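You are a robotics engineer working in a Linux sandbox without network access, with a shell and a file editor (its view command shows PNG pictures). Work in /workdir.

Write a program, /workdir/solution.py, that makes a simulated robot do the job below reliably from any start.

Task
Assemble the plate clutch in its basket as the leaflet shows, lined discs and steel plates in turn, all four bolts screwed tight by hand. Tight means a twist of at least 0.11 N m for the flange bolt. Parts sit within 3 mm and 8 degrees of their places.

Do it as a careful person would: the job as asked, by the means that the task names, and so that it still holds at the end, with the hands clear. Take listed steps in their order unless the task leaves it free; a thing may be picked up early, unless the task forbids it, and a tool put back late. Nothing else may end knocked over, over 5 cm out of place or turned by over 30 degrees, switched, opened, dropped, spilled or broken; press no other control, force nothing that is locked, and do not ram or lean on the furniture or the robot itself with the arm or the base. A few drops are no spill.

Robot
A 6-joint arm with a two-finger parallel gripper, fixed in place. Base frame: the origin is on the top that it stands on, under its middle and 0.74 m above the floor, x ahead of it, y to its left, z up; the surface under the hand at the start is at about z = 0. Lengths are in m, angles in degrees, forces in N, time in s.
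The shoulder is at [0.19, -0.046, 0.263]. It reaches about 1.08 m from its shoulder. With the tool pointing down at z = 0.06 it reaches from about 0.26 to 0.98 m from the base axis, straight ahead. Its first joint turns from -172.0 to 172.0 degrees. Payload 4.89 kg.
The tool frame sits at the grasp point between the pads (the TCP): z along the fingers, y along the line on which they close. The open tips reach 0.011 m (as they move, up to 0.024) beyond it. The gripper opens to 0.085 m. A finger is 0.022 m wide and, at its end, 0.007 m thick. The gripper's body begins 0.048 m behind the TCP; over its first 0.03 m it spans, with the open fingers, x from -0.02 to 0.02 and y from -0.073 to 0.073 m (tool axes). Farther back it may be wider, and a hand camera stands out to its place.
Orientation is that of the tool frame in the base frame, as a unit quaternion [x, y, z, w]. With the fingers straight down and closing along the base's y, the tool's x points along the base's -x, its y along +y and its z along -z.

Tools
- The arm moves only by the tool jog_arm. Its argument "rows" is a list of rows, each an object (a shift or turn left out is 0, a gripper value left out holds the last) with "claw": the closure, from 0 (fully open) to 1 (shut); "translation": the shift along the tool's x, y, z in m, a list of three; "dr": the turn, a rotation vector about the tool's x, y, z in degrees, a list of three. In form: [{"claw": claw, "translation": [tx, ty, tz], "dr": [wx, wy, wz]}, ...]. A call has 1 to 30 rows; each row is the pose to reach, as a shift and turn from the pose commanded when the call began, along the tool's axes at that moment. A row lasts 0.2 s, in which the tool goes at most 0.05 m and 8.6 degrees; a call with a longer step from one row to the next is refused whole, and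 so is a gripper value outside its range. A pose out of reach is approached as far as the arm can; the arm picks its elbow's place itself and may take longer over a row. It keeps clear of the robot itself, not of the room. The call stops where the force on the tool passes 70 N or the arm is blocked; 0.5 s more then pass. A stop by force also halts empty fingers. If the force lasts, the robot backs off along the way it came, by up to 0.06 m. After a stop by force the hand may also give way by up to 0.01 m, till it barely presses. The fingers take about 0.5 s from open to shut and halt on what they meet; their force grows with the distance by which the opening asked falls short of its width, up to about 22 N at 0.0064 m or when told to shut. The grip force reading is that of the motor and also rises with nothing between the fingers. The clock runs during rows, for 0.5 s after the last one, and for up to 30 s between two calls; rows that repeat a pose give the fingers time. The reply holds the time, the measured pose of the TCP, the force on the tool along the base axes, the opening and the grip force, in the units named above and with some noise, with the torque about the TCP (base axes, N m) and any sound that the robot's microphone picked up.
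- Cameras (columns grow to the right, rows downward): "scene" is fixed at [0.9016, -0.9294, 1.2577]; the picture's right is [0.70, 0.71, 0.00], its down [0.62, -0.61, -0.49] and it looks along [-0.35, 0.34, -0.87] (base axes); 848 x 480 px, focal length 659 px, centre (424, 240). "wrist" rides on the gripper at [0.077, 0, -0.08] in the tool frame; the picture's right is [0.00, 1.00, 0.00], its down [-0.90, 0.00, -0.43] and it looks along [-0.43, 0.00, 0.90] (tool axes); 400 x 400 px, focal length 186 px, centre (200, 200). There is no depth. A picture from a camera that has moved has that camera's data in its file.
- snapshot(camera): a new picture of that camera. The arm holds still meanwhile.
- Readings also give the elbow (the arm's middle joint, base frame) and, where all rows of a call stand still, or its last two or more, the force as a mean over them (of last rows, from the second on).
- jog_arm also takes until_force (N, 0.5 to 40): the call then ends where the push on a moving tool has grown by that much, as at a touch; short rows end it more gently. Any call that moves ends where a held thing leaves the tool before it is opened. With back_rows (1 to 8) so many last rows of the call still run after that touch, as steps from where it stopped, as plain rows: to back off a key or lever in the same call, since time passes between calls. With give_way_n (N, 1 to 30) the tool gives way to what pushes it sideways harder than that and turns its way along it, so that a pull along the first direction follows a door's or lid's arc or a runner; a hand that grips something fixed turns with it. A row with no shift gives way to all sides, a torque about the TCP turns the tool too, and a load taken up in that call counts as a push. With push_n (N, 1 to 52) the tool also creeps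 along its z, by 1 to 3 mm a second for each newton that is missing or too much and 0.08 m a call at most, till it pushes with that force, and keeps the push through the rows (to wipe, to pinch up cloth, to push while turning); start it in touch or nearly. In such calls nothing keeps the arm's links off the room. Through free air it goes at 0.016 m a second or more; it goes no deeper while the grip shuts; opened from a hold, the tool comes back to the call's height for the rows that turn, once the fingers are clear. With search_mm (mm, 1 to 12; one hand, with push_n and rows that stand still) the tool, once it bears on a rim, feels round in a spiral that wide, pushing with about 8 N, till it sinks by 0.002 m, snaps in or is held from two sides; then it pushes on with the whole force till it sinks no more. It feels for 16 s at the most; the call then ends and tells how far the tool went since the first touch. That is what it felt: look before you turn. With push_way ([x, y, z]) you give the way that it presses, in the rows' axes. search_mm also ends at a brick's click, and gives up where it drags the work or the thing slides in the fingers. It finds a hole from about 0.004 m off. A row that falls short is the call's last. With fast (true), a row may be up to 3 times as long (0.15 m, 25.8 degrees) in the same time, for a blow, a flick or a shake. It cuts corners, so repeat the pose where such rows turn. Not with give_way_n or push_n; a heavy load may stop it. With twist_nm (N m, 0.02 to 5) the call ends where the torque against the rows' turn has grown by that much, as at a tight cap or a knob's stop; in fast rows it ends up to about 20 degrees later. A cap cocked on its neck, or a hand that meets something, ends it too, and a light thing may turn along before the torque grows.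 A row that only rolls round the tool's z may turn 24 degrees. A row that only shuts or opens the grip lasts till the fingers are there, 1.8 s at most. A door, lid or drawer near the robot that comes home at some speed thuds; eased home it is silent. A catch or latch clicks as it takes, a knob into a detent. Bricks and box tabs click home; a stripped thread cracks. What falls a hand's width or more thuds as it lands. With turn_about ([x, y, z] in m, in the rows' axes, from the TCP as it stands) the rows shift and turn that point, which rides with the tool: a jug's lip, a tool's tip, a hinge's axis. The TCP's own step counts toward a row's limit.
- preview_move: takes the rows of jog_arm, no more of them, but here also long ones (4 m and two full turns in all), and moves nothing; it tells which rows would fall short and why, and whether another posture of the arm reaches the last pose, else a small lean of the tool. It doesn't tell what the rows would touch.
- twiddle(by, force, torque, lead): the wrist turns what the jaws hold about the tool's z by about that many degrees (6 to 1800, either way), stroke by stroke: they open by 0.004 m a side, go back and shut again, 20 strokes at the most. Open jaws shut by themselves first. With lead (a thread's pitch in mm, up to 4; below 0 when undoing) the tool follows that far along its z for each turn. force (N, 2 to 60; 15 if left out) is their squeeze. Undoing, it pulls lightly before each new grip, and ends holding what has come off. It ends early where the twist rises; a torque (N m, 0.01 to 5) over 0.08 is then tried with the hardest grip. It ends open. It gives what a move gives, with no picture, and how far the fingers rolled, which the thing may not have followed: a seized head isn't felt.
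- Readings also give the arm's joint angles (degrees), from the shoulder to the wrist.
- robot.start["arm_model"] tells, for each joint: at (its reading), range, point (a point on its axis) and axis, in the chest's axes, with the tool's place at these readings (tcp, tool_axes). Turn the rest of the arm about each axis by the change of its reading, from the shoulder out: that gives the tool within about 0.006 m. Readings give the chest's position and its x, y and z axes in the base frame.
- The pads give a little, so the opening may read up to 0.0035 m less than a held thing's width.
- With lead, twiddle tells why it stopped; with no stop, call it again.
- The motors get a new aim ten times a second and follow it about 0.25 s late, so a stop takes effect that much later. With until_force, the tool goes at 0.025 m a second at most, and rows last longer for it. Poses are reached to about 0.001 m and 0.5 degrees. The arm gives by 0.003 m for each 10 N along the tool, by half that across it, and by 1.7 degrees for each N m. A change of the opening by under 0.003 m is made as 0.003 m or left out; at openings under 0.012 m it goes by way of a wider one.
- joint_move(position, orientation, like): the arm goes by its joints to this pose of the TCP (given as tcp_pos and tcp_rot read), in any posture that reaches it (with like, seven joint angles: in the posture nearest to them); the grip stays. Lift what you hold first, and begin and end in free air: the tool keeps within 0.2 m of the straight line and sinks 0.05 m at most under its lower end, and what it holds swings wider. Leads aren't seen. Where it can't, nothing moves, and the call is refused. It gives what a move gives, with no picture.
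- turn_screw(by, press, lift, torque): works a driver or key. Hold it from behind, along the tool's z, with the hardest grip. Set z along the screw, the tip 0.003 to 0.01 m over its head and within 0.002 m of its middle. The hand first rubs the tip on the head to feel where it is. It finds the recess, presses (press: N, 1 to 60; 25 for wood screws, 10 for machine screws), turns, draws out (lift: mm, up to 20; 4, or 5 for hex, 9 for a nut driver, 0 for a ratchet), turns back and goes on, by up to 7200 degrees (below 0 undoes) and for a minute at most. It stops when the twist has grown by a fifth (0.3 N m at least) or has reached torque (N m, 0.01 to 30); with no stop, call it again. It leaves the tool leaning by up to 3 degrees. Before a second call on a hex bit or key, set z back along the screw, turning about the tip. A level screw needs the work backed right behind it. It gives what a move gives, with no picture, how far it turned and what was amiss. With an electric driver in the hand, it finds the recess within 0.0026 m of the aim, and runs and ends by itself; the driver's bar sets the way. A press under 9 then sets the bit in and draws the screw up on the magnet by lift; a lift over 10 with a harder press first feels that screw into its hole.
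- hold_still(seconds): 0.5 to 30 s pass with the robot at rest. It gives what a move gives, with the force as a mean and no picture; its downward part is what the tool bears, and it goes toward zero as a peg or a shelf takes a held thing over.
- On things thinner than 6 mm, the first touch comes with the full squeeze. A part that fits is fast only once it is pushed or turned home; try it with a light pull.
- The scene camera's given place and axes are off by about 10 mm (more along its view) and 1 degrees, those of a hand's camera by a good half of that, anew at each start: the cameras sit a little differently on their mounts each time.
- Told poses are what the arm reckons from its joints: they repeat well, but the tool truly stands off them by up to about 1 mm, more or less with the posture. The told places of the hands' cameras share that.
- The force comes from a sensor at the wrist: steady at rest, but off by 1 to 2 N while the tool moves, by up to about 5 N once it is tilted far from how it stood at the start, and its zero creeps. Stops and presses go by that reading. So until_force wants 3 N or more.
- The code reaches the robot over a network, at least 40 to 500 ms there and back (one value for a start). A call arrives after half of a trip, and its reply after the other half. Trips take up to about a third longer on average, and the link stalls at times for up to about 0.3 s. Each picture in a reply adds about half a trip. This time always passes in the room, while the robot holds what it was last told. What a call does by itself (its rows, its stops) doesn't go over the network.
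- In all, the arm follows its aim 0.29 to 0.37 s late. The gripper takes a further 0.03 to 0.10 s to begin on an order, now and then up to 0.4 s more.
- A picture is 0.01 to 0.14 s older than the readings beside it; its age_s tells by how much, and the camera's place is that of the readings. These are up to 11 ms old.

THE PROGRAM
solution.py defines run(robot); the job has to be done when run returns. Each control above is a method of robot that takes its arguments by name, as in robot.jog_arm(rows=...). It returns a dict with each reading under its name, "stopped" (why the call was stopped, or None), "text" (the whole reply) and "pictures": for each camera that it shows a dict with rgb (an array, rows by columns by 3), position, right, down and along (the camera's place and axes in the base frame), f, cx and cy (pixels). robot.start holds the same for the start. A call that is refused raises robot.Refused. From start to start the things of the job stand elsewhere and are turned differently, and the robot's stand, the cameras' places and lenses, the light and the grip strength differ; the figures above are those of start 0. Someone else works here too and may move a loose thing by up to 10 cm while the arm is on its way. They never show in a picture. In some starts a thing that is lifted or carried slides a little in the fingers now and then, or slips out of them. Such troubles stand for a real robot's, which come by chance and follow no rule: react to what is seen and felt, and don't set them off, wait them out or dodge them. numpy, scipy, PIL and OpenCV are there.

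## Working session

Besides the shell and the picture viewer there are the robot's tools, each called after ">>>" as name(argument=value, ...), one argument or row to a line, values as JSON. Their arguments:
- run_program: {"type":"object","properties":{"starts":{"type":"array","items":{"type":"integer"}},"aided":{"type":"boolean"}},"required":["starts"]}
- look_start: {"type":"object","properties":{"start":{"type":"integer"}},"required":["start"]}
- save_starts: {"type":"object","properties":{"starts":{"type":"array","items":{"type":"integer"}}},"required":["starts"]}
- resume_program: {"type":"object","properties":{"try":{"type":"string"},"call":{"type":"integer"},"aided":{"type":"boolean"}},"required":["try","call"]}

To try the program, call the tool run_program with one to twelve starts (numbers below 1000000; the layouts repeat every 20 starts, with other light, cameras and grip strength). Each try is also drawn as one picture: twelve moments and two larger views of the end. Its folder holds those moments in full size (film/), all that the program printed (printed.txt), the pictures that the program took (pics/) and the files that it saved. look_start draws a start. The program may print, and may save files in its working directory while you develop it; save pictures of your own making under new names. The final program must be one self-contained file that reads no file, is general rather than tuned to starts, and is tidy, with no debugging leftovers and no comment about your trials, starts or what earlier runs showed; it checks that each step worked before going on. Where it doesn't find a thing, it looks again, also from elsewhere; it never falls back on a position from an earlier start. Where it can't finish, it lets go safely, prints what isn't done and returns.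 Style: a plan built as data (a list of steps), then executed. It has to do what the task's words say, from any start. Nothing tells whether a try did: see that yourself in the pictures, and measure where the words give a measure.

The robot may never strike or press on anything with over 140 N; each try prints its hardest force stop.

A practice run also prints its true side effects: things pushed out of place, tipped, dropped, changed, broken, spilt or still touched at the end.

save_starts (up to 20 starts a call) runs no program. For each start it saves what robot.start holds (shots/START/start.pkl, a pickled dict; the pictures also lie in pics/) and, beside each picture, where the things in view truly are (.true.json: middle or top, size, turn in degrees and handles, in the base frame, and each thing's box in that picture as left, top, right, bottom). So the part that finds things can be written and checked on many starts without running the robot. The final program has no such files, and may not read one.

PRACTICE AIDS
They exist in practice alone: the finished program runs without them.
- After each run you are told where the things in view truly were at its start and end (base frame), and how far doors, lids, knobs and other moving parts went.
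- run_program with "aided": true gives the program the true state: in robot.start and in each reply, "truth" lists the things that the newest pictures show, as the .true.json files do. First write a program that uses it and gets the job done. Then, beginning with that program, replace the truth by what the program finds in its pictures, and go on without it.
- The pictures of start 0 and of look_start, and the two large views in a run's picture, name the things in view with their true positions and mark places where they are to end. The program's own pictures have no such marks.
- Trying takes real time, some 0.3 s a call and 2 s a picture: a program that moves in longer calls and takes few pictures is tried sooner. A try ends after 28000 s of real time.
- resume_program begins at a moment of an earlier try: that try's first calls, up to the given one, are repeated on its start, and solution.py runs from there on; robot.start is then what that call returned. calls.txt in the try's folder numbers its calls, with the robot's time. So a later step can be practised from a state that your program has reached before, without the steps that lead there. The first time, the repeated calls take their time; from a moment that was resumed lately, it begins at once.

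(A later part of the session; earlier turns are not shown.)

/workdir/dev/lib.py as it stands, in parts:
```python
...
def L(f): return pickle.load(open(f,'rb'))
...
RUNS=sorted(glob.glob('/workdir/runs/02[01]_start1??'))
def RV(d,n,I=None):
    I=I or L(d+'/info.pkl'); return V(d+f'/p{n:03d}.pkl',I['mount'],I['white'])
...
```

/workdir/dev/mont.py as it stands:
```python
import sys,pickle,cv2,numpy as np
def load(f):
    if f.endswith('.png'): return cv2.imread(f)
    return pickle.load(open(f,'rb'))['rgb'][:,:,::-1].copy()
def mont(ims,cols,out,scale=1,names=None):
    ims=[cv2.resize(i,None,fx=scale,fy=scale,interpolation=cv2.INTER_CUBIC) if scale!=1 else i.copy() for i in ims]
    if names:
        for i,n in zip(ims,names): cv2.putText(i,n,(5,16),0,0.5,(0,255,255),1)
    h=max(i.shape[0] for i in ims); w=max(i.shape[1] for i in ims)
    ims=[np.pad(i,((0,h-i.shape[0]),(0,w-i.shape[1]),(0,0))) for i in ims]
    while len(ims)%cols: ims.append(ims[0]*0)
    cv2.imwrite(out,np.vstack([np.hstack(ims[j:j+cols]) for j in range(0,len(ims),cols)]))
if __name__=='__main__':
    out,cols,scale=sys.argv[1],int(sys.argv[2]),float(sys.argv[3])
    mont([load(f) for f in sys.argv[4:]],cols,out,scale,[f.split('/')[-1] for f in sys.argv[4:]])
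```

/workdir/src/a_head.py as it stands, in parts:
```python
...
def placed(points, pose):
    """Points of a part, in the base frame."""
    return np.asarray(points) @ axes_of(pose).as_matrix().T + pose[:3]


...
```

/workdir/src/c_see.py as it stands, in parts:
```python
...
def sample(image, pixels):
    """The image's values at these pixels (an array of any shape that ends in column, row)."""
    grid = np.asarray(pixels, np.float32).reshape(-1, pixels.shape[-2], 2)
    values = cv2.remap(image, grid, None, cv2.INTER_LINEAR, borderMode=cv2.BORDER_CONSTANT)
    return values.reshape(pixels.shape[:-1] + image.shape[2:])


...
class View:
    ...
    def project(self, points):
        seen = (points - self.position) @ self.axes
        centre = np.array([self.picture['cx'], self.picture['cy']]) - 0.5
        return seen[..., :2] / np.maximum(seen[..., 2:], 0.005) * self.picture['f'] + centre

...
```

View /workdir/v/a.png

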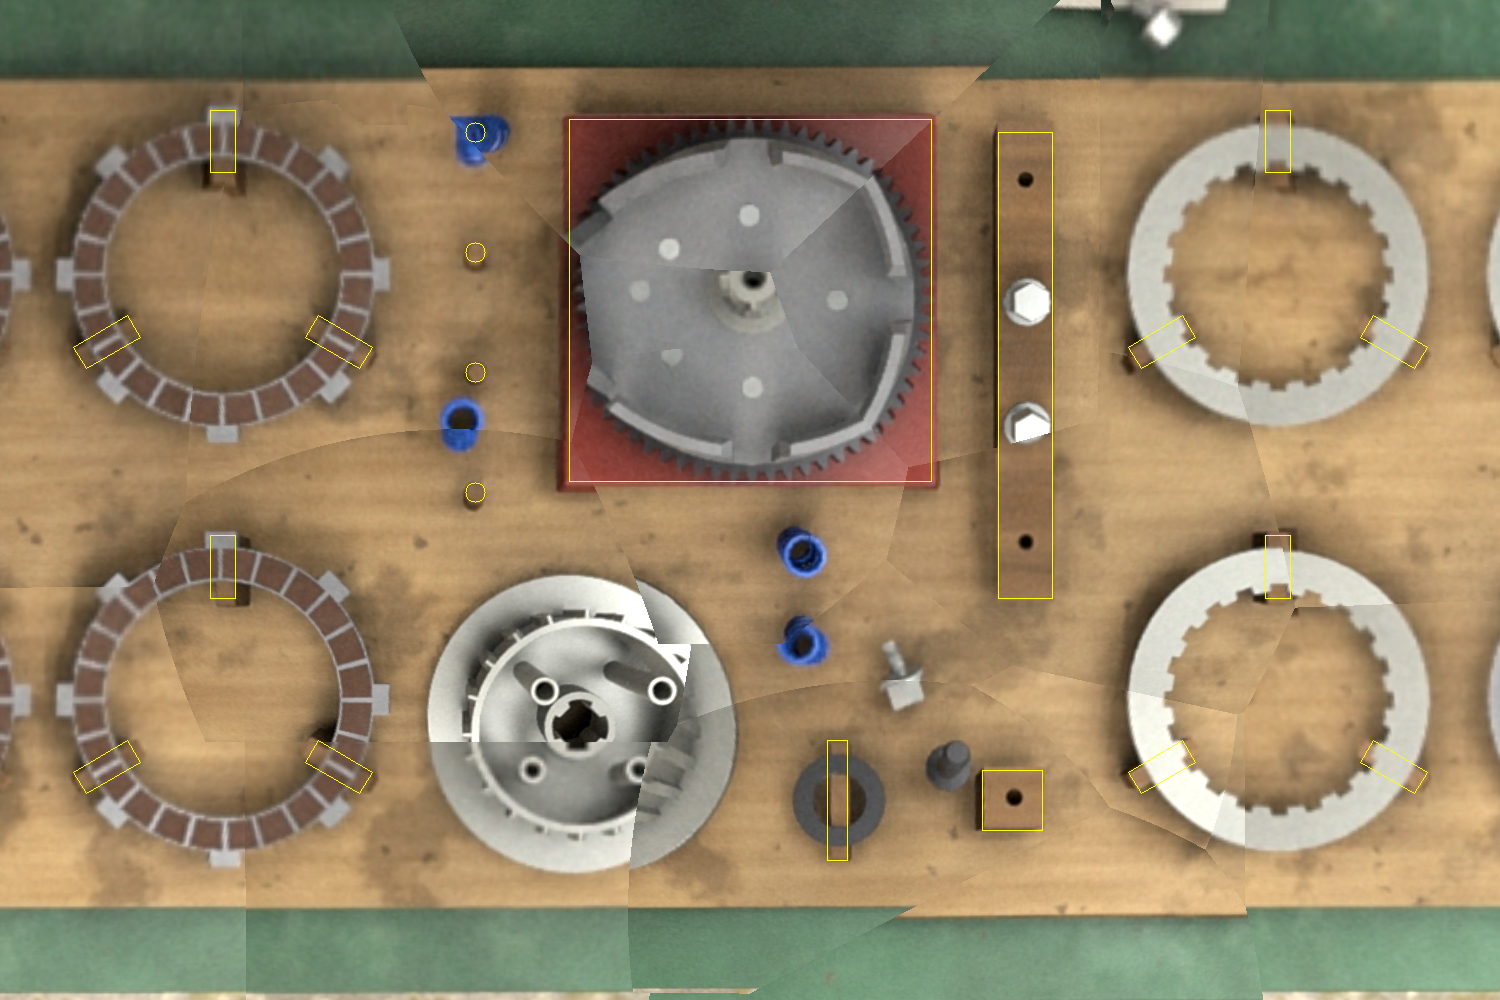

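```bash
cd /workdir; cat > dev/t2.py <<'E'
from lib import *
ims=[]
for k,p in ((8,(-0.115,0.165,0.01)),(4,(-0.12,0.12,0.01)),(6,(-0.09,0.11,0.02))):
    d=RUNS[k]; I=L(d+'/info.pkl'); vs=[RV(d,int(f[-7:-4]),I) for f in sorted(glob.glob(d+'/p[0-9]*.pkl'))]
    P=placed(p,I['basket']); c=[]
    for v in vs:
        px=v.project(P)
        if sample(v.clear,px[None,None])[0,0]>0.99: c.append((np.linalg.norm(v.position-P),v,px))
    c.sort(key=lambda t:t[0])
    for _,v,px in c[:3]:
        ims.append(cv2.resize(cv2.getRectSubPix(np.asarray(v.picture['rgb'])[:,:,::-1].copy(),(120,100),tuple(map(float,px))),None,fx=4,fy=4,interpolation=cv2.INTER_CUBIC)); print(d[-3:],(v.position-P).round(3))
mont(ims,3,'v/a.png',1)
E
python3 dev/t2.py
```

```text
116 [ 0.143 -0.067  0.263]
116 [ 0.213 -0.068  0.213]
116 [ 0.148 -0.169  0.213]
103 [ 0.046 -0.118  0.183]
103 [ 0.126 -0.041  0.183]
103 [ 0.151 -0.022  0.258]
110 [ 0.088 -0.043  0.176]
110 [ 0.016 -0.111  0.177]
110 [ 0.115 -0.115  0.201]
```

View /workdir/v/a.png

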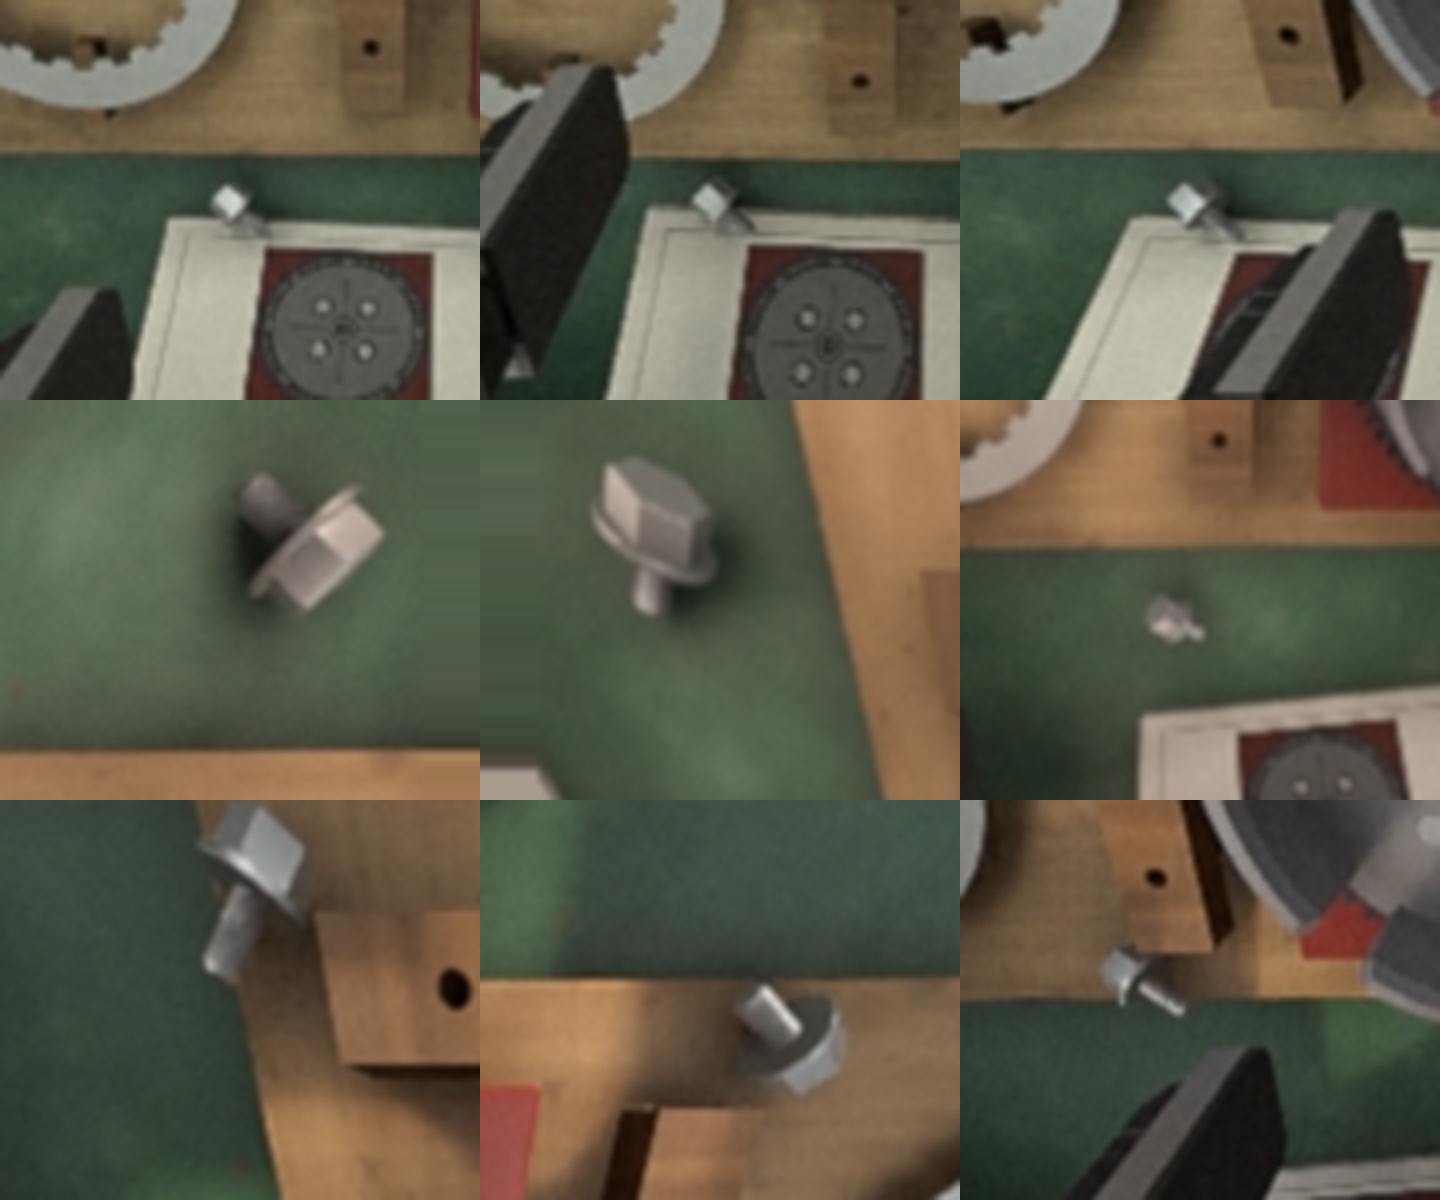

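```bash
cd /workdir; for r in 005 010 012 013; do echo "== $r"; sed -n '/^B = /,$p' runs/${r}_start0/solution.py | cut -c1-260 | head -48; done; grep -v "^$" runs/005_start0/log.txt 2>/dev/null | cut -c1-120 | head -14
```

```text
== 005
B = np.array([0.3477, -0.3651])
def run(robot):
    a = Arm(robot)
    a.go([0.2, -0.55, 0.38]); R = down(-90); R0 = down(-179.9)
    a.go([0.45, -0.4, 0.25], R)
    a.exact([*B, 0.13], R, 'over'); a.snap('b0')
    a.exact([*B, 0.13], R0, 'over'); a.snap('b1')
    W = [0.5475, -0.3305]
    a.go([*W, 0.13], R0, w=0.05)
    a.exact([*W, 0.06], R0, 'w'); a.snap('w0')
    a.exact([*W, 0.0175 + tip(0.038)], R0, 'w')
    a.grip(0.03); a.snap('w1')
    a.rel([0, 0, 0.08], tag='lift')
    a.exact([*B, 0.12], R0, 'b'); a.exact([*B, 0.072 + tip(0.038)], R0, 'b'); a.snap('w2')
    a.rel([0, 0, -0.035], step=0.004, until_force=3, tag='down'); a.snap('w3')
    a.rel([0, 0, 0.001]); a.grip(0.048)
    a.exact([*B, 0.13], R0, 'b'); a.snap('w4')
    H = [0.5175, -0.4355]
    a.go([*H, 0.13], R0, w=0.038)
    a.exact([*H, 0.085], R0, 'h'); a.snap('h0')
    a.rel([0, 0, 0.020 + tip(0.026) - 0.085], step=0.004, until_force=5, tag='down')
    a.grip(0.0); a.snap('h1')
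    a.rel([0, 0, 0.1], step=0.02, hold=3, tag='lift')
    a.exact([*B, 0.14], R0, 'b'); a.exact([*B, 0.12], R0, 'b'); a.snap('h2')
    a.rel([0, 0, -0.05], step=0.004, until_force=4, tag='down'); a.snap('h3')
    a.push(12, search_mm=3, tag='search'); a.snap('h4')
    a.rel([0, 0, 0.003]); a.grip(0.036)
    a.exact([*B, 0.13], R0, 'b'); a.snap('h5')
    D = [0.5075, -0.5763]
    a.go([*D, 0.13], R0, w=0.062)
    a.exact([*D, 0.07], R0, 'd'); a.snap('d0')
    a.exact([*D, 0.0225 + tip(0.076)], R0, 'd')
    a.grip(0.085); a.snap('d1')
    a.rel([0, 0, 0.09], step=0.02, hold=3, tag='lift'); a.snap('d2')
    a.exact([*B, 0.12], R0, 'b'); a.exact([*B, 0.105], R0, 'b'); a.snap('d3')
    a.rel([0, 0, -0.03], step=0.004, until_force=3, tag='down'); a.snap('d4')
    a.rel([0, 0, 0.003]); a.grip(0.068); a.snap('d5')
    a.exact([*B, 0.13], R0, 'b'); a.snap('d6')
    D = [0.5077, -0.154]
    a.go([*D, 0.13], R0, w=0.056)
    a.exact([*D, 0.07], R0, 'd'); a.snap('p0')
    a.exact([*D, 0.0225 + tip(0.069)], R0, 'd')
    a.grip(0.085); a.snap('p1')
    a.rel([0, 0, 0.09], step=0.02, hold=3, tag='lift'); a.snap('p2')
    a.exact([*B, 0.12], R0, 'b'); a.exact([*B, 0.105], R0, 'b'); a.snap('p3')
    a.rel([0, 0, -0.03], step=0.004, until_force=3, tag='down'); a.snap('p4')
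    a.rel([0, 0, 0.003]); a.grip(0.060); a.snap('p5')
    a.exact([*B, 0.13], R0, 'b'); a.snap('p6')
== 010
B = np.array([0.3477, -0.3651])
def run(robot):
    a = Arm(robot); R0 = down(-179.9)
    def ring(name, D, disc):
        w0, w1, z0, w2 = (0.066, 0.085, 0.0318, 0.074) if disc else (0.058, 0.078, 0.0335, 0.064)
        a.go([*D, 0.11], R0, w=w0)
        a.go([*D, z0], R0)
        a.grip(w1, name)
        a.go([*D, 0.105], R0, step=0.025)
        a.go([*B, 0.105], R0, tag='over')
        a.go([*B, 0.076 + tip(w1)], R0, step=0.004, until_force=4, tag='down')
        dz = tip(w2) - tip(w1)
        a.call('jog_arm', 'release', rows=[dict(translation=[0, 0, -dz * k / 3], claw=claw(w1 + (w2 - w1) * k / 3)) for k in (1, 2, 3, 3)])
        a.go([*B, 0.11], R0); a.snap(name + 'b')
    ring('d0', [0.5075, -0.5763], 1)
    ring('p0', [0.5075, -0.154], 0)
    ring('d1', [0.3375, -0.5763], 1)
    ring('p1', [0.3375, -0.154], 0)
    ring('d2', [0.5075, -0.7203], 1)
    RL = down(-179.9, -20); ax = RL.apply([0, 0, 1])
    S = np.array([0.3375, -0.010 - 0.0515, 0.019]) - ax * tip(0.02)
    a.go([S[0], S[1] - 0.1, 0.12], R0, w=0.034)
    a.go(S + [0, 0, 0.06], RL, tag='lean'); a.snap('l0')
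    a.go(S, RL, tag='lean'); a.grip(0); a.snap('l1')
    a.go(S + [0, 0, 0.05], RL, step=0.02); a.snap('l2')
    S2 = S + [0.17, -0.144, 0]
    a.go(S2 + [0, 0, 0.05], RL); a.go(S2 + [0, 0, 0.008], RL); a.go(S2 - [0, 0, 0.003], RL, step=0.003, until_force=3, tag='set'); a.snap('l3')
    a.grip(0.03); a.go(S2 + [0, 0, 0.06], RL); a.snap('l4')
    ring('p2', [0.5075, -0.154], 0)
    ring('d3', [0.3375, -0.7203], 1)
    P = [0.5915, -0.274]
    a.go([*P, 0.12], R0, w=0.026)
    a.go([*P, 0.034 + tip(0.01)], R0)
    a.grip(0.0, 'pushpiece')
    a.go([*P, 0.125], R0)
    a.go([*B, 0.125], R0, hold=2); a.snap('u1')
    a.go([*B, 0.095], R0, step=0.003, until_force=3, tag='down'); a.snap('u2')
    a.push(8, search_mm=3, tag='search'); a.snap('u3')
    a.grip(0.018)
    a.go([*B, 0.13], R0); a.snap('u4')
    C = [0.5075, -0.010]
    a.go([*C, 0.13], R0, w=0.036)
    a.go([*C, 0.0565], R0)
    a.grip(0.0, 'cover')
    a.go([*C, 0.145], R0, step=0.03)
    a.go([*B, 0.145], R0, hold=2, tag='over'); a.snap('c1')
    a.go([*B, 0.095], R0, step=0.003, until_force=4, tag='down'); a.snap('c2')
    a.push(10, search_mm=3, tag='search'); a.snap('c3')
== 012
B = np.array([0.3477, -0.3651])
def run(robot):
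    a = Arm(robot); R0 = down(-179.9)
    P = [0.5915, -0.274]
    a.go([*P, 0.13], R0, w=0.024)
    a.go([*P, 0.029 + tip(0.01)], R0, hold=2, tag='at'); a.snap('a0')
    a.grip(0.016); a.snap('a1')
    a.grip(0.012); a.snap('a2')
    a.grip(0.008); a.snap('a3')
    a.grip(0.0); a.snap('a4')
    a.rel([0, 0, 0.01], tag='lift'); a.snap('a5')
    a.go([*P, 0.125], R0); a.snap('a6')
    a.go([*B, 0.125], R0, hold=2, tag='over'); a.snap('a7')
    a.go([*B, 0.09], R0, step=0.001, until_force=3, tag='down'); a.snap('a8')
    a.push(6, search_mm=2, tag='search'); a.snap('a9')
    a.grip(0.018); a.snap('b0')
    a.go([*B, 0.13], R0); a.snap('b1')
== 013
B = np.array([0.3477, -0.3651])
def run(robot):
    a = Arm(robot); R0 = down(-179.9)
    P = [0.5915, -0.274]
    a.go([*P, 0.13], R0, w=0.024)
    a.go([*P, 0.029 + tip(0.01)], R0, hold=2, tag='at')
    a.grip(0.012, ''); a.grip(0.008); a.grip(0.0)
    a.go([*P, 0.125], R0)
    a.go([*B, 0.125], R0, hold=2, tag='over'); a.snap('a7')
    a.go([*B, 0.111], R0)
    a.go([*B, 0.09], R0, step=0.001, until_force=3, tag='down'); a.snap('a8')
    a.push(6, search_mm=2, tag='search'); a.snap('a9')
    a.grip(0.018)
    a.go([*B, 0.13], R0); a.snap('b1')
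    C = [0.5075, -0.010]
    a.go([*C, 0.13], R0, w=0.036)
    a.go([*C, 0.0565], R0)
    a.grip(0.024, ''); a.grip(0.0, 'cover')
    a.go([*C, 0.145], R0, step=0.03)
    a.go([*B, 0.145], R0, hold=2, tag='over'); a.snap('c1')
    a.go([*B, 0.136], R0)
    a.go([*B, 0.095], R0, step=0.0015, until_force=4, tag='down'); a.snap('c2')
    a.push(8, search_mm=2, tag='search'); a.snap('c3')
    a.grip(0.032)
    a.go([*B, 0.14], R0); a.snap('c4')
    for k, (S, ang) in enumerate((((0.4245, -0.475), 45), ((0.3765, -0.475), -45), ((0.3285, -0.475), 135), ((0.2625, -0.474), -135))):
        T = B + 0.0265 * np.array([np.cos(np.radians(ang)), np.sin(np.radians(ang))])
        R1 = down(-135 if ang in (45, -135) else -225)
        a.go([*S, 0.13], R0, w=0.028)
        a.go([*S, 0.026 + tip(0.016)], R0); a.snap(f's{k}a')
        a.grip(0.018, ''); a.grip(0.0, 'spring'); a.snap(f's{k}b')
        a.go([*S, 0.14], R0)
        a.go([*T, 0.14], R1, hold=2, tag='over'); a.snap(f's{k}c')
        a.go([*T, 0.13], R1)
        a.go([*T, 0.084 + tip(0.016)], R1, step=0.0015, until_force=3, tag='down'); a.snap(f's{k}d')
        a.grip(0.023)
        a.go([*T, 0.14], R1); a.snap(f's{k}e')
3 over p [ 348.2 -365.1  130.5] F [0.3, 0.5, 0.3] T [-0.05, 0.01, 0.01] w 85.1 g 0.0
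4 over p [ 347.4 -364.3  129.5] F [0.4, 0.5, 0.2] T [-0.04, 0.01, 0.01] w 85.1 g 0.0
5 over p [ 348.1 -365.   130.5] F [0.7, 0.2, -0.2] T [-0.02, 0.09, 0.01] w 85.1 g 0.1
6 over p [ 347.3 -365.8  130.3] F [0.9, -0.1, 0.1] T [0.04, 0.1, -0.01] w 85.1 g 0.0
8 over p [ 348.  -364.9  129.4] F [0.6, 0.1, -0.2] T [-0.01, 0.06, 0.02] w 85.1 g 0.0
9 over p [ 348.  -365.   130.5] F [0.6, 0.3, -0.4] T [-0.03, 0.06, 0.01] w 85.1 g 0.0
10 over p [ 347.  -365.7  129.4] F [0.0, 0.0, 0.0] T [-0.01, 0.0, 0.03] w 85.1 g 0.1
11 over p [ 347.8 -364.9  130.3] F [0.2, -0.2, 0.1] T [0.04, 0.0, -0.01] w 85.1 g 0.1
14 w p [ 548.1 -329.3   60.3] F [0.1, -0.1, 0.2] T [0.04, 0.02, 0.03] w 50.0 g 0.1
15 w p [ 547.7 -330.9   60.5] F [0.7, -0.1, 0.3] T [0.0, 0.1, 0.02] w 50.0 g 0.1
16 w p [ 547.  -330.6   59.2] F [0.7, 0.2, -0.1] T [-0.04, 0.12, 0.02] w 50.0 g 0.0
17 w p [ 547.8 -330.8   60.4] F [0.5, 0.0, -0.4] T [0.02, 0.08, 0.04] w 50.0 g 0.0
19 w p [ 546.8 -330.    40.8] F [0.3, 0.5, 0.6] T [-0.06, 0.03, 0.02] w 50.0 g 0.0
20 w p [ 547.6 -330.7   40.7] F [0.1, 0.6, 0.1] T [-0.08, 0.04, 0.03] w 50.0 g 0.1
```

```bash
cd /workdir; grep -v " over \| w p\| b p\| h p\| d p" runs/005_start0/log.txt | cut -c1-150 | head -9; echo; cut -c1-175 runs/013_start0/log.txt | head -14; echo; sed -n '/^B = /,$p' runs/014_start0/solution.py | cut -c1-220; sed -n '/^B = /,$p' runs/015_start0/solution.py | cut -c1-220 | head -24; cut -c1-150 runs/015_start0/log.txt | head -9
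```

```text
23 grip p [ 547.2 -330.7   40.7] F [0.1, 0.3, -0.1] T [-0.03, 0.01, 0.01] w 38.0 g 21.3 mean force: [0.18, 0.46, -0.04]
25 lift p [ 547.6 -331.3  121.1] F [0.0, -0.1, -0.6] T [0.01, 0.0, -0.02] w 38.0 g 21.9
35 down p [ 348.1 -364.9   84.9] F [0.1, 0.1, -0.3] T [-0.02, -0.02, 0.01] w 38.0 g 21.3 stopped in row 5: the force on the tool changed by as much as
38 grip p [ 348.3 -365.    86.2] F [0.3, 0.3, -0.2] T [-0.07, 0.02, 0.0] w 48.1 g 0.0 mean force: [0.31, 0.29, -0.18]
50 down p [ 517.8 -435.8   43.8] F [0.2, 0.4, 0.1] T [-0.06, 0.0, 0.03] w 38.0 g 0.0
51 grip p [ 517.8 -435.8   43.9] F [0.2, -0.3, 0.6] T [0.12, 0.03, 0.06] w 27.5 g 21.8 mean force: [0.02, 0.22, 0.53]
53 lift p [ 517.6 -435.3  144. ] F [-0.1, 0.0, -3.3] T [-0.01, -0.05, 0.01] w 27.5 g 21.4 mean force: [0.04, 0.38, -2.71]
63 down p [ 348.2 -366.2  101.4] F [0.2, -0.1, -2.4] T [0.03, 0.02, 0.0] w 27.5 g 21.9 stopped in row 7: the force on the tool changed by as much as w
65 search p [ 345.6 -365.4   94.9] F [0.8, 0.3, -1.4] T [-0.06, 0.05, 0.03] w 27.5 g 22.2 mean force: [2.21, 1.91, 5.14] the tool went since the first

2 at p [ 591.2 -273.4   53. ] F [0.3, 0.8, 0.5] w 23.9 g 0.0 mean force: [0.64, 0.53, 0.06]
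4 grip p [ 591.2 -273.4   52.9] F [0.5, 0.8, 0.4] w 10.1 g 3.3 mean force: [0.34, 0.84, 0.53]
5 grip p [ 591.2 -273.4   52.8] F [0.4, 0.7, 0.4] w 10.1 g 20.6 mean force: [0.4, 0.79, 0.56]
7 over p [ 347.6 -365.   124.5] F [0.4, 0.8, -0.3] w 10.1 g 20.6 mean force: [-0.24, 0.63, -0.38]
10 down p [ 347.6 -365.3   95.8] F [-0.3, 0.4, 0.1] w 10.1 g 20.3 stopped in row 18: the force on the tool changed by as much as was asked; the commanded pose now lies on the 
12 search p [ 346.4 -365.6   95.5] F [0.8, 0.6, 0.4] w 10.1 g 20.5 mean force: [-0.58, 0.69, 5.41] the tool went since the first touch: [-0.0013, -0.0005, 0.0] stopped in row 
14 grip p [ 346.4 -365.6   95.5] F [0.7, 0.7, 0.3] w 18.0 g 0.2 mean force: [0.92, 0.64, 0.26]
20 cover p [507.4  -9.5  56. ] F [-0.2, 0.7, 0.0] w 22.0 g 21.3 mean force: [0.04, 0.67, 0.08]
22 over p [ 347.4 -365.3  144.7] F [0.5, 1.1, -1.9] w 22.0 g 21.5 mean force: [0.08, 0.27, -1.77]
25 down p [ 347.7 -364.9  102.4] F [0.8, -0.2, 0.1] w 22.0 g 22.1 stopped in row 25: the force on the tool changed by as much as was asked; the commanded pose now lies on the 
27 search p [ 348.7 -364.2  101.9] F [-6.8, -5.4, 1.3] w 22.0 g 21.6 mean force: [-0.67, -0.42, 5.41] the tool went since the first touch: [0.0011, 0.0009, -0.0007]
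29 grip p [ 348.6 -364.3  101.9] F [-0.1, 0.7, -0.4] w 32.4 g 0.0 mean force: [-0.12, 0.48, -0.22]
36 spring p [ 425.3 -474.    49.3] F [0.3, -1.4, 0.4] w 16.0 g 22.2 mean force: [0.52, -0.84, 0.31]
39 over p [ 367.5 -345.9  139.5] F [0.7, -0.1, -1.0] w 16.0 g 22.0 mean force: [0.3, 0.47, -0.86]

B = np.array([0.3477, -0.3651])
def run(robot):
    a = Arm(robot); R0 = down(-179.9)
    for k, (S, ang) in enumerate((((0.3965, -0.255), 45), ((0.3485, -0.255), -45))):
        T = B + 0.0265 * np.array([np.cos(np.radians(ang)), np.sin(np.radians(ang))])
        a.go([*S, 0.14], R0, w=0.026)
        a.go([*S, 0.0305 + tip(0.012)], R0); a.snap(f's{k}a')
        a.grip(0.014, ''); a.grip(0.0, 'bolt'); a.snap(f's{k}b')
        a.go([*S, 0.14], R0)
        a.go([*T, 0.14], R0, hold=2, tag='over'); a.snap(f's{k}c')
        a.go([*T, 0.133], R0)
        a.go([*T, 0.11], R0, step=0.001, until_force=3, tag='down'); a.snap(f's{k}d')
        if k: a.push(6, search_mm=2, tag='search')
        for j in range(4):
            r = a.call('twiddle', 'twiddle', by=1800, lead=1.0, torque=0.2); log(r['text'])
            a.snap(f's{k}e{j}')
            if r['stopped']: break
        a.go([*T, 0.14], R0); a.snap(f's{k}f')
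B = np.array([0.3477, -0.3651])
def run(robot):
    a = Arm(robot); R0 = down(-179.9)
    hd = np.radians(86.5); s = np.array([np.cos(hd) * np.cos(0.175), np.sin(hd) * np.cos(0.175), np.sin(0.175)])
    F = np.array([0.4612, -0.2901, 0.0209]) + s * 0.001
    RP = down(86.5, -15); ax = RP.apply([0, 0, 1])
    c = F - s * 0.0145; c[2] = 0.012 + 0.004
    G = c - ax * tip(0.015)
    a.go([0.42, -0.3, 0.15], down(-50), w=0.028); a.go([*G[:2], 0.14], down(86.5))
    a.go(G - ax * 0.04, RP); a.snap('g0')
    a.go(G, RP, step=0.01, tag='at'); a.snap('g1')
    a.grip(0.018, ''); a.grip(0.0); a.snap('g2')
    t = a.mR.inv().apply(F + s * 0.014 - a.mp); t[1] = 0; log('tip', t, a.mR.inv().apply(s))
    a.go([*G[:2], 0.16], RP); a.snap('g3')
    RH = down(0, 85); T = np.array([*(B + 0.0265 * np.array([0.7071, 0.7071])), 0.089])
    P = T - RH.apply(t)
    a.go(P + [0.03, 0, 0.05], down(0, 0)); a.go(P + [0, 0, 0.04], RH, tag='level'); log(a.last['joint angles'])
    a.go(P + [0, 0, 0.012], RH, hold=2, tag='over'); a.snap('g4'); a.snap('sc', 'scene')
    a.go(P + [0, 0, 0.004], RH)
    a.go(P + [0, 0, -0.008], RH, step=0.001, until_force=3, tag='down'); a.snap('g5'); log(P)
    a.push(6, search_mm=3, push_way=list(a.R.inv().apply([0, 0, -1])), tag='search'); a.snap('g6')
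    a.grip(0.026); a.snap('g7')
    a.rel([0.02, 0, 0.05]); a.go([*T[:2], 0.15], down(0)); a.snap('g8')
    def to(yaw, **kw):
5 at p [ 459.6 -309.6   39. ] F [0.2, 0.3, -0.8] w 28.1 g 0.1
8 grip p [ 460.2 -310.    40.3] F [0.0, 0.6, 2.0] w 13.7 g 22.0 mean force: [0.24, 0.61, 1.66]
tip [-0.02929418  0.          0.025049  ] [-0.99665856 -0.00114404  0.08167257]
13 level p [ 389.1 -346.2  159.8] F [1.7, 4.7, -5.0] w 13.1 g 21.6
[-42.8, 52.1, 0.0, 76.5, 45.3, 132.7, -4.9]
14 over p [ 388.8 -346.5  132.6] F [1.3, 4.6, -4.7] w 13.1 g 21.8 mean force: [1.47, 4.6, -5.09]
18 down p [ 389.  -346.4  120.1] F [1.0, 4.4, -3.6] w 13.1 g 22.2 stopped in row 7: the force on the tool changed by as much as was asked; the command
[ 0.38883867 -0.34636185  0.12036587]
20 search p [ 390.  -345.6  113.6] F [1.1, 4.9, -4.3] w 13.1 g 22.1 mean force: [1.81, 5.29, -1.16] the tool went since the first touch: [0.0009, 0.00
```

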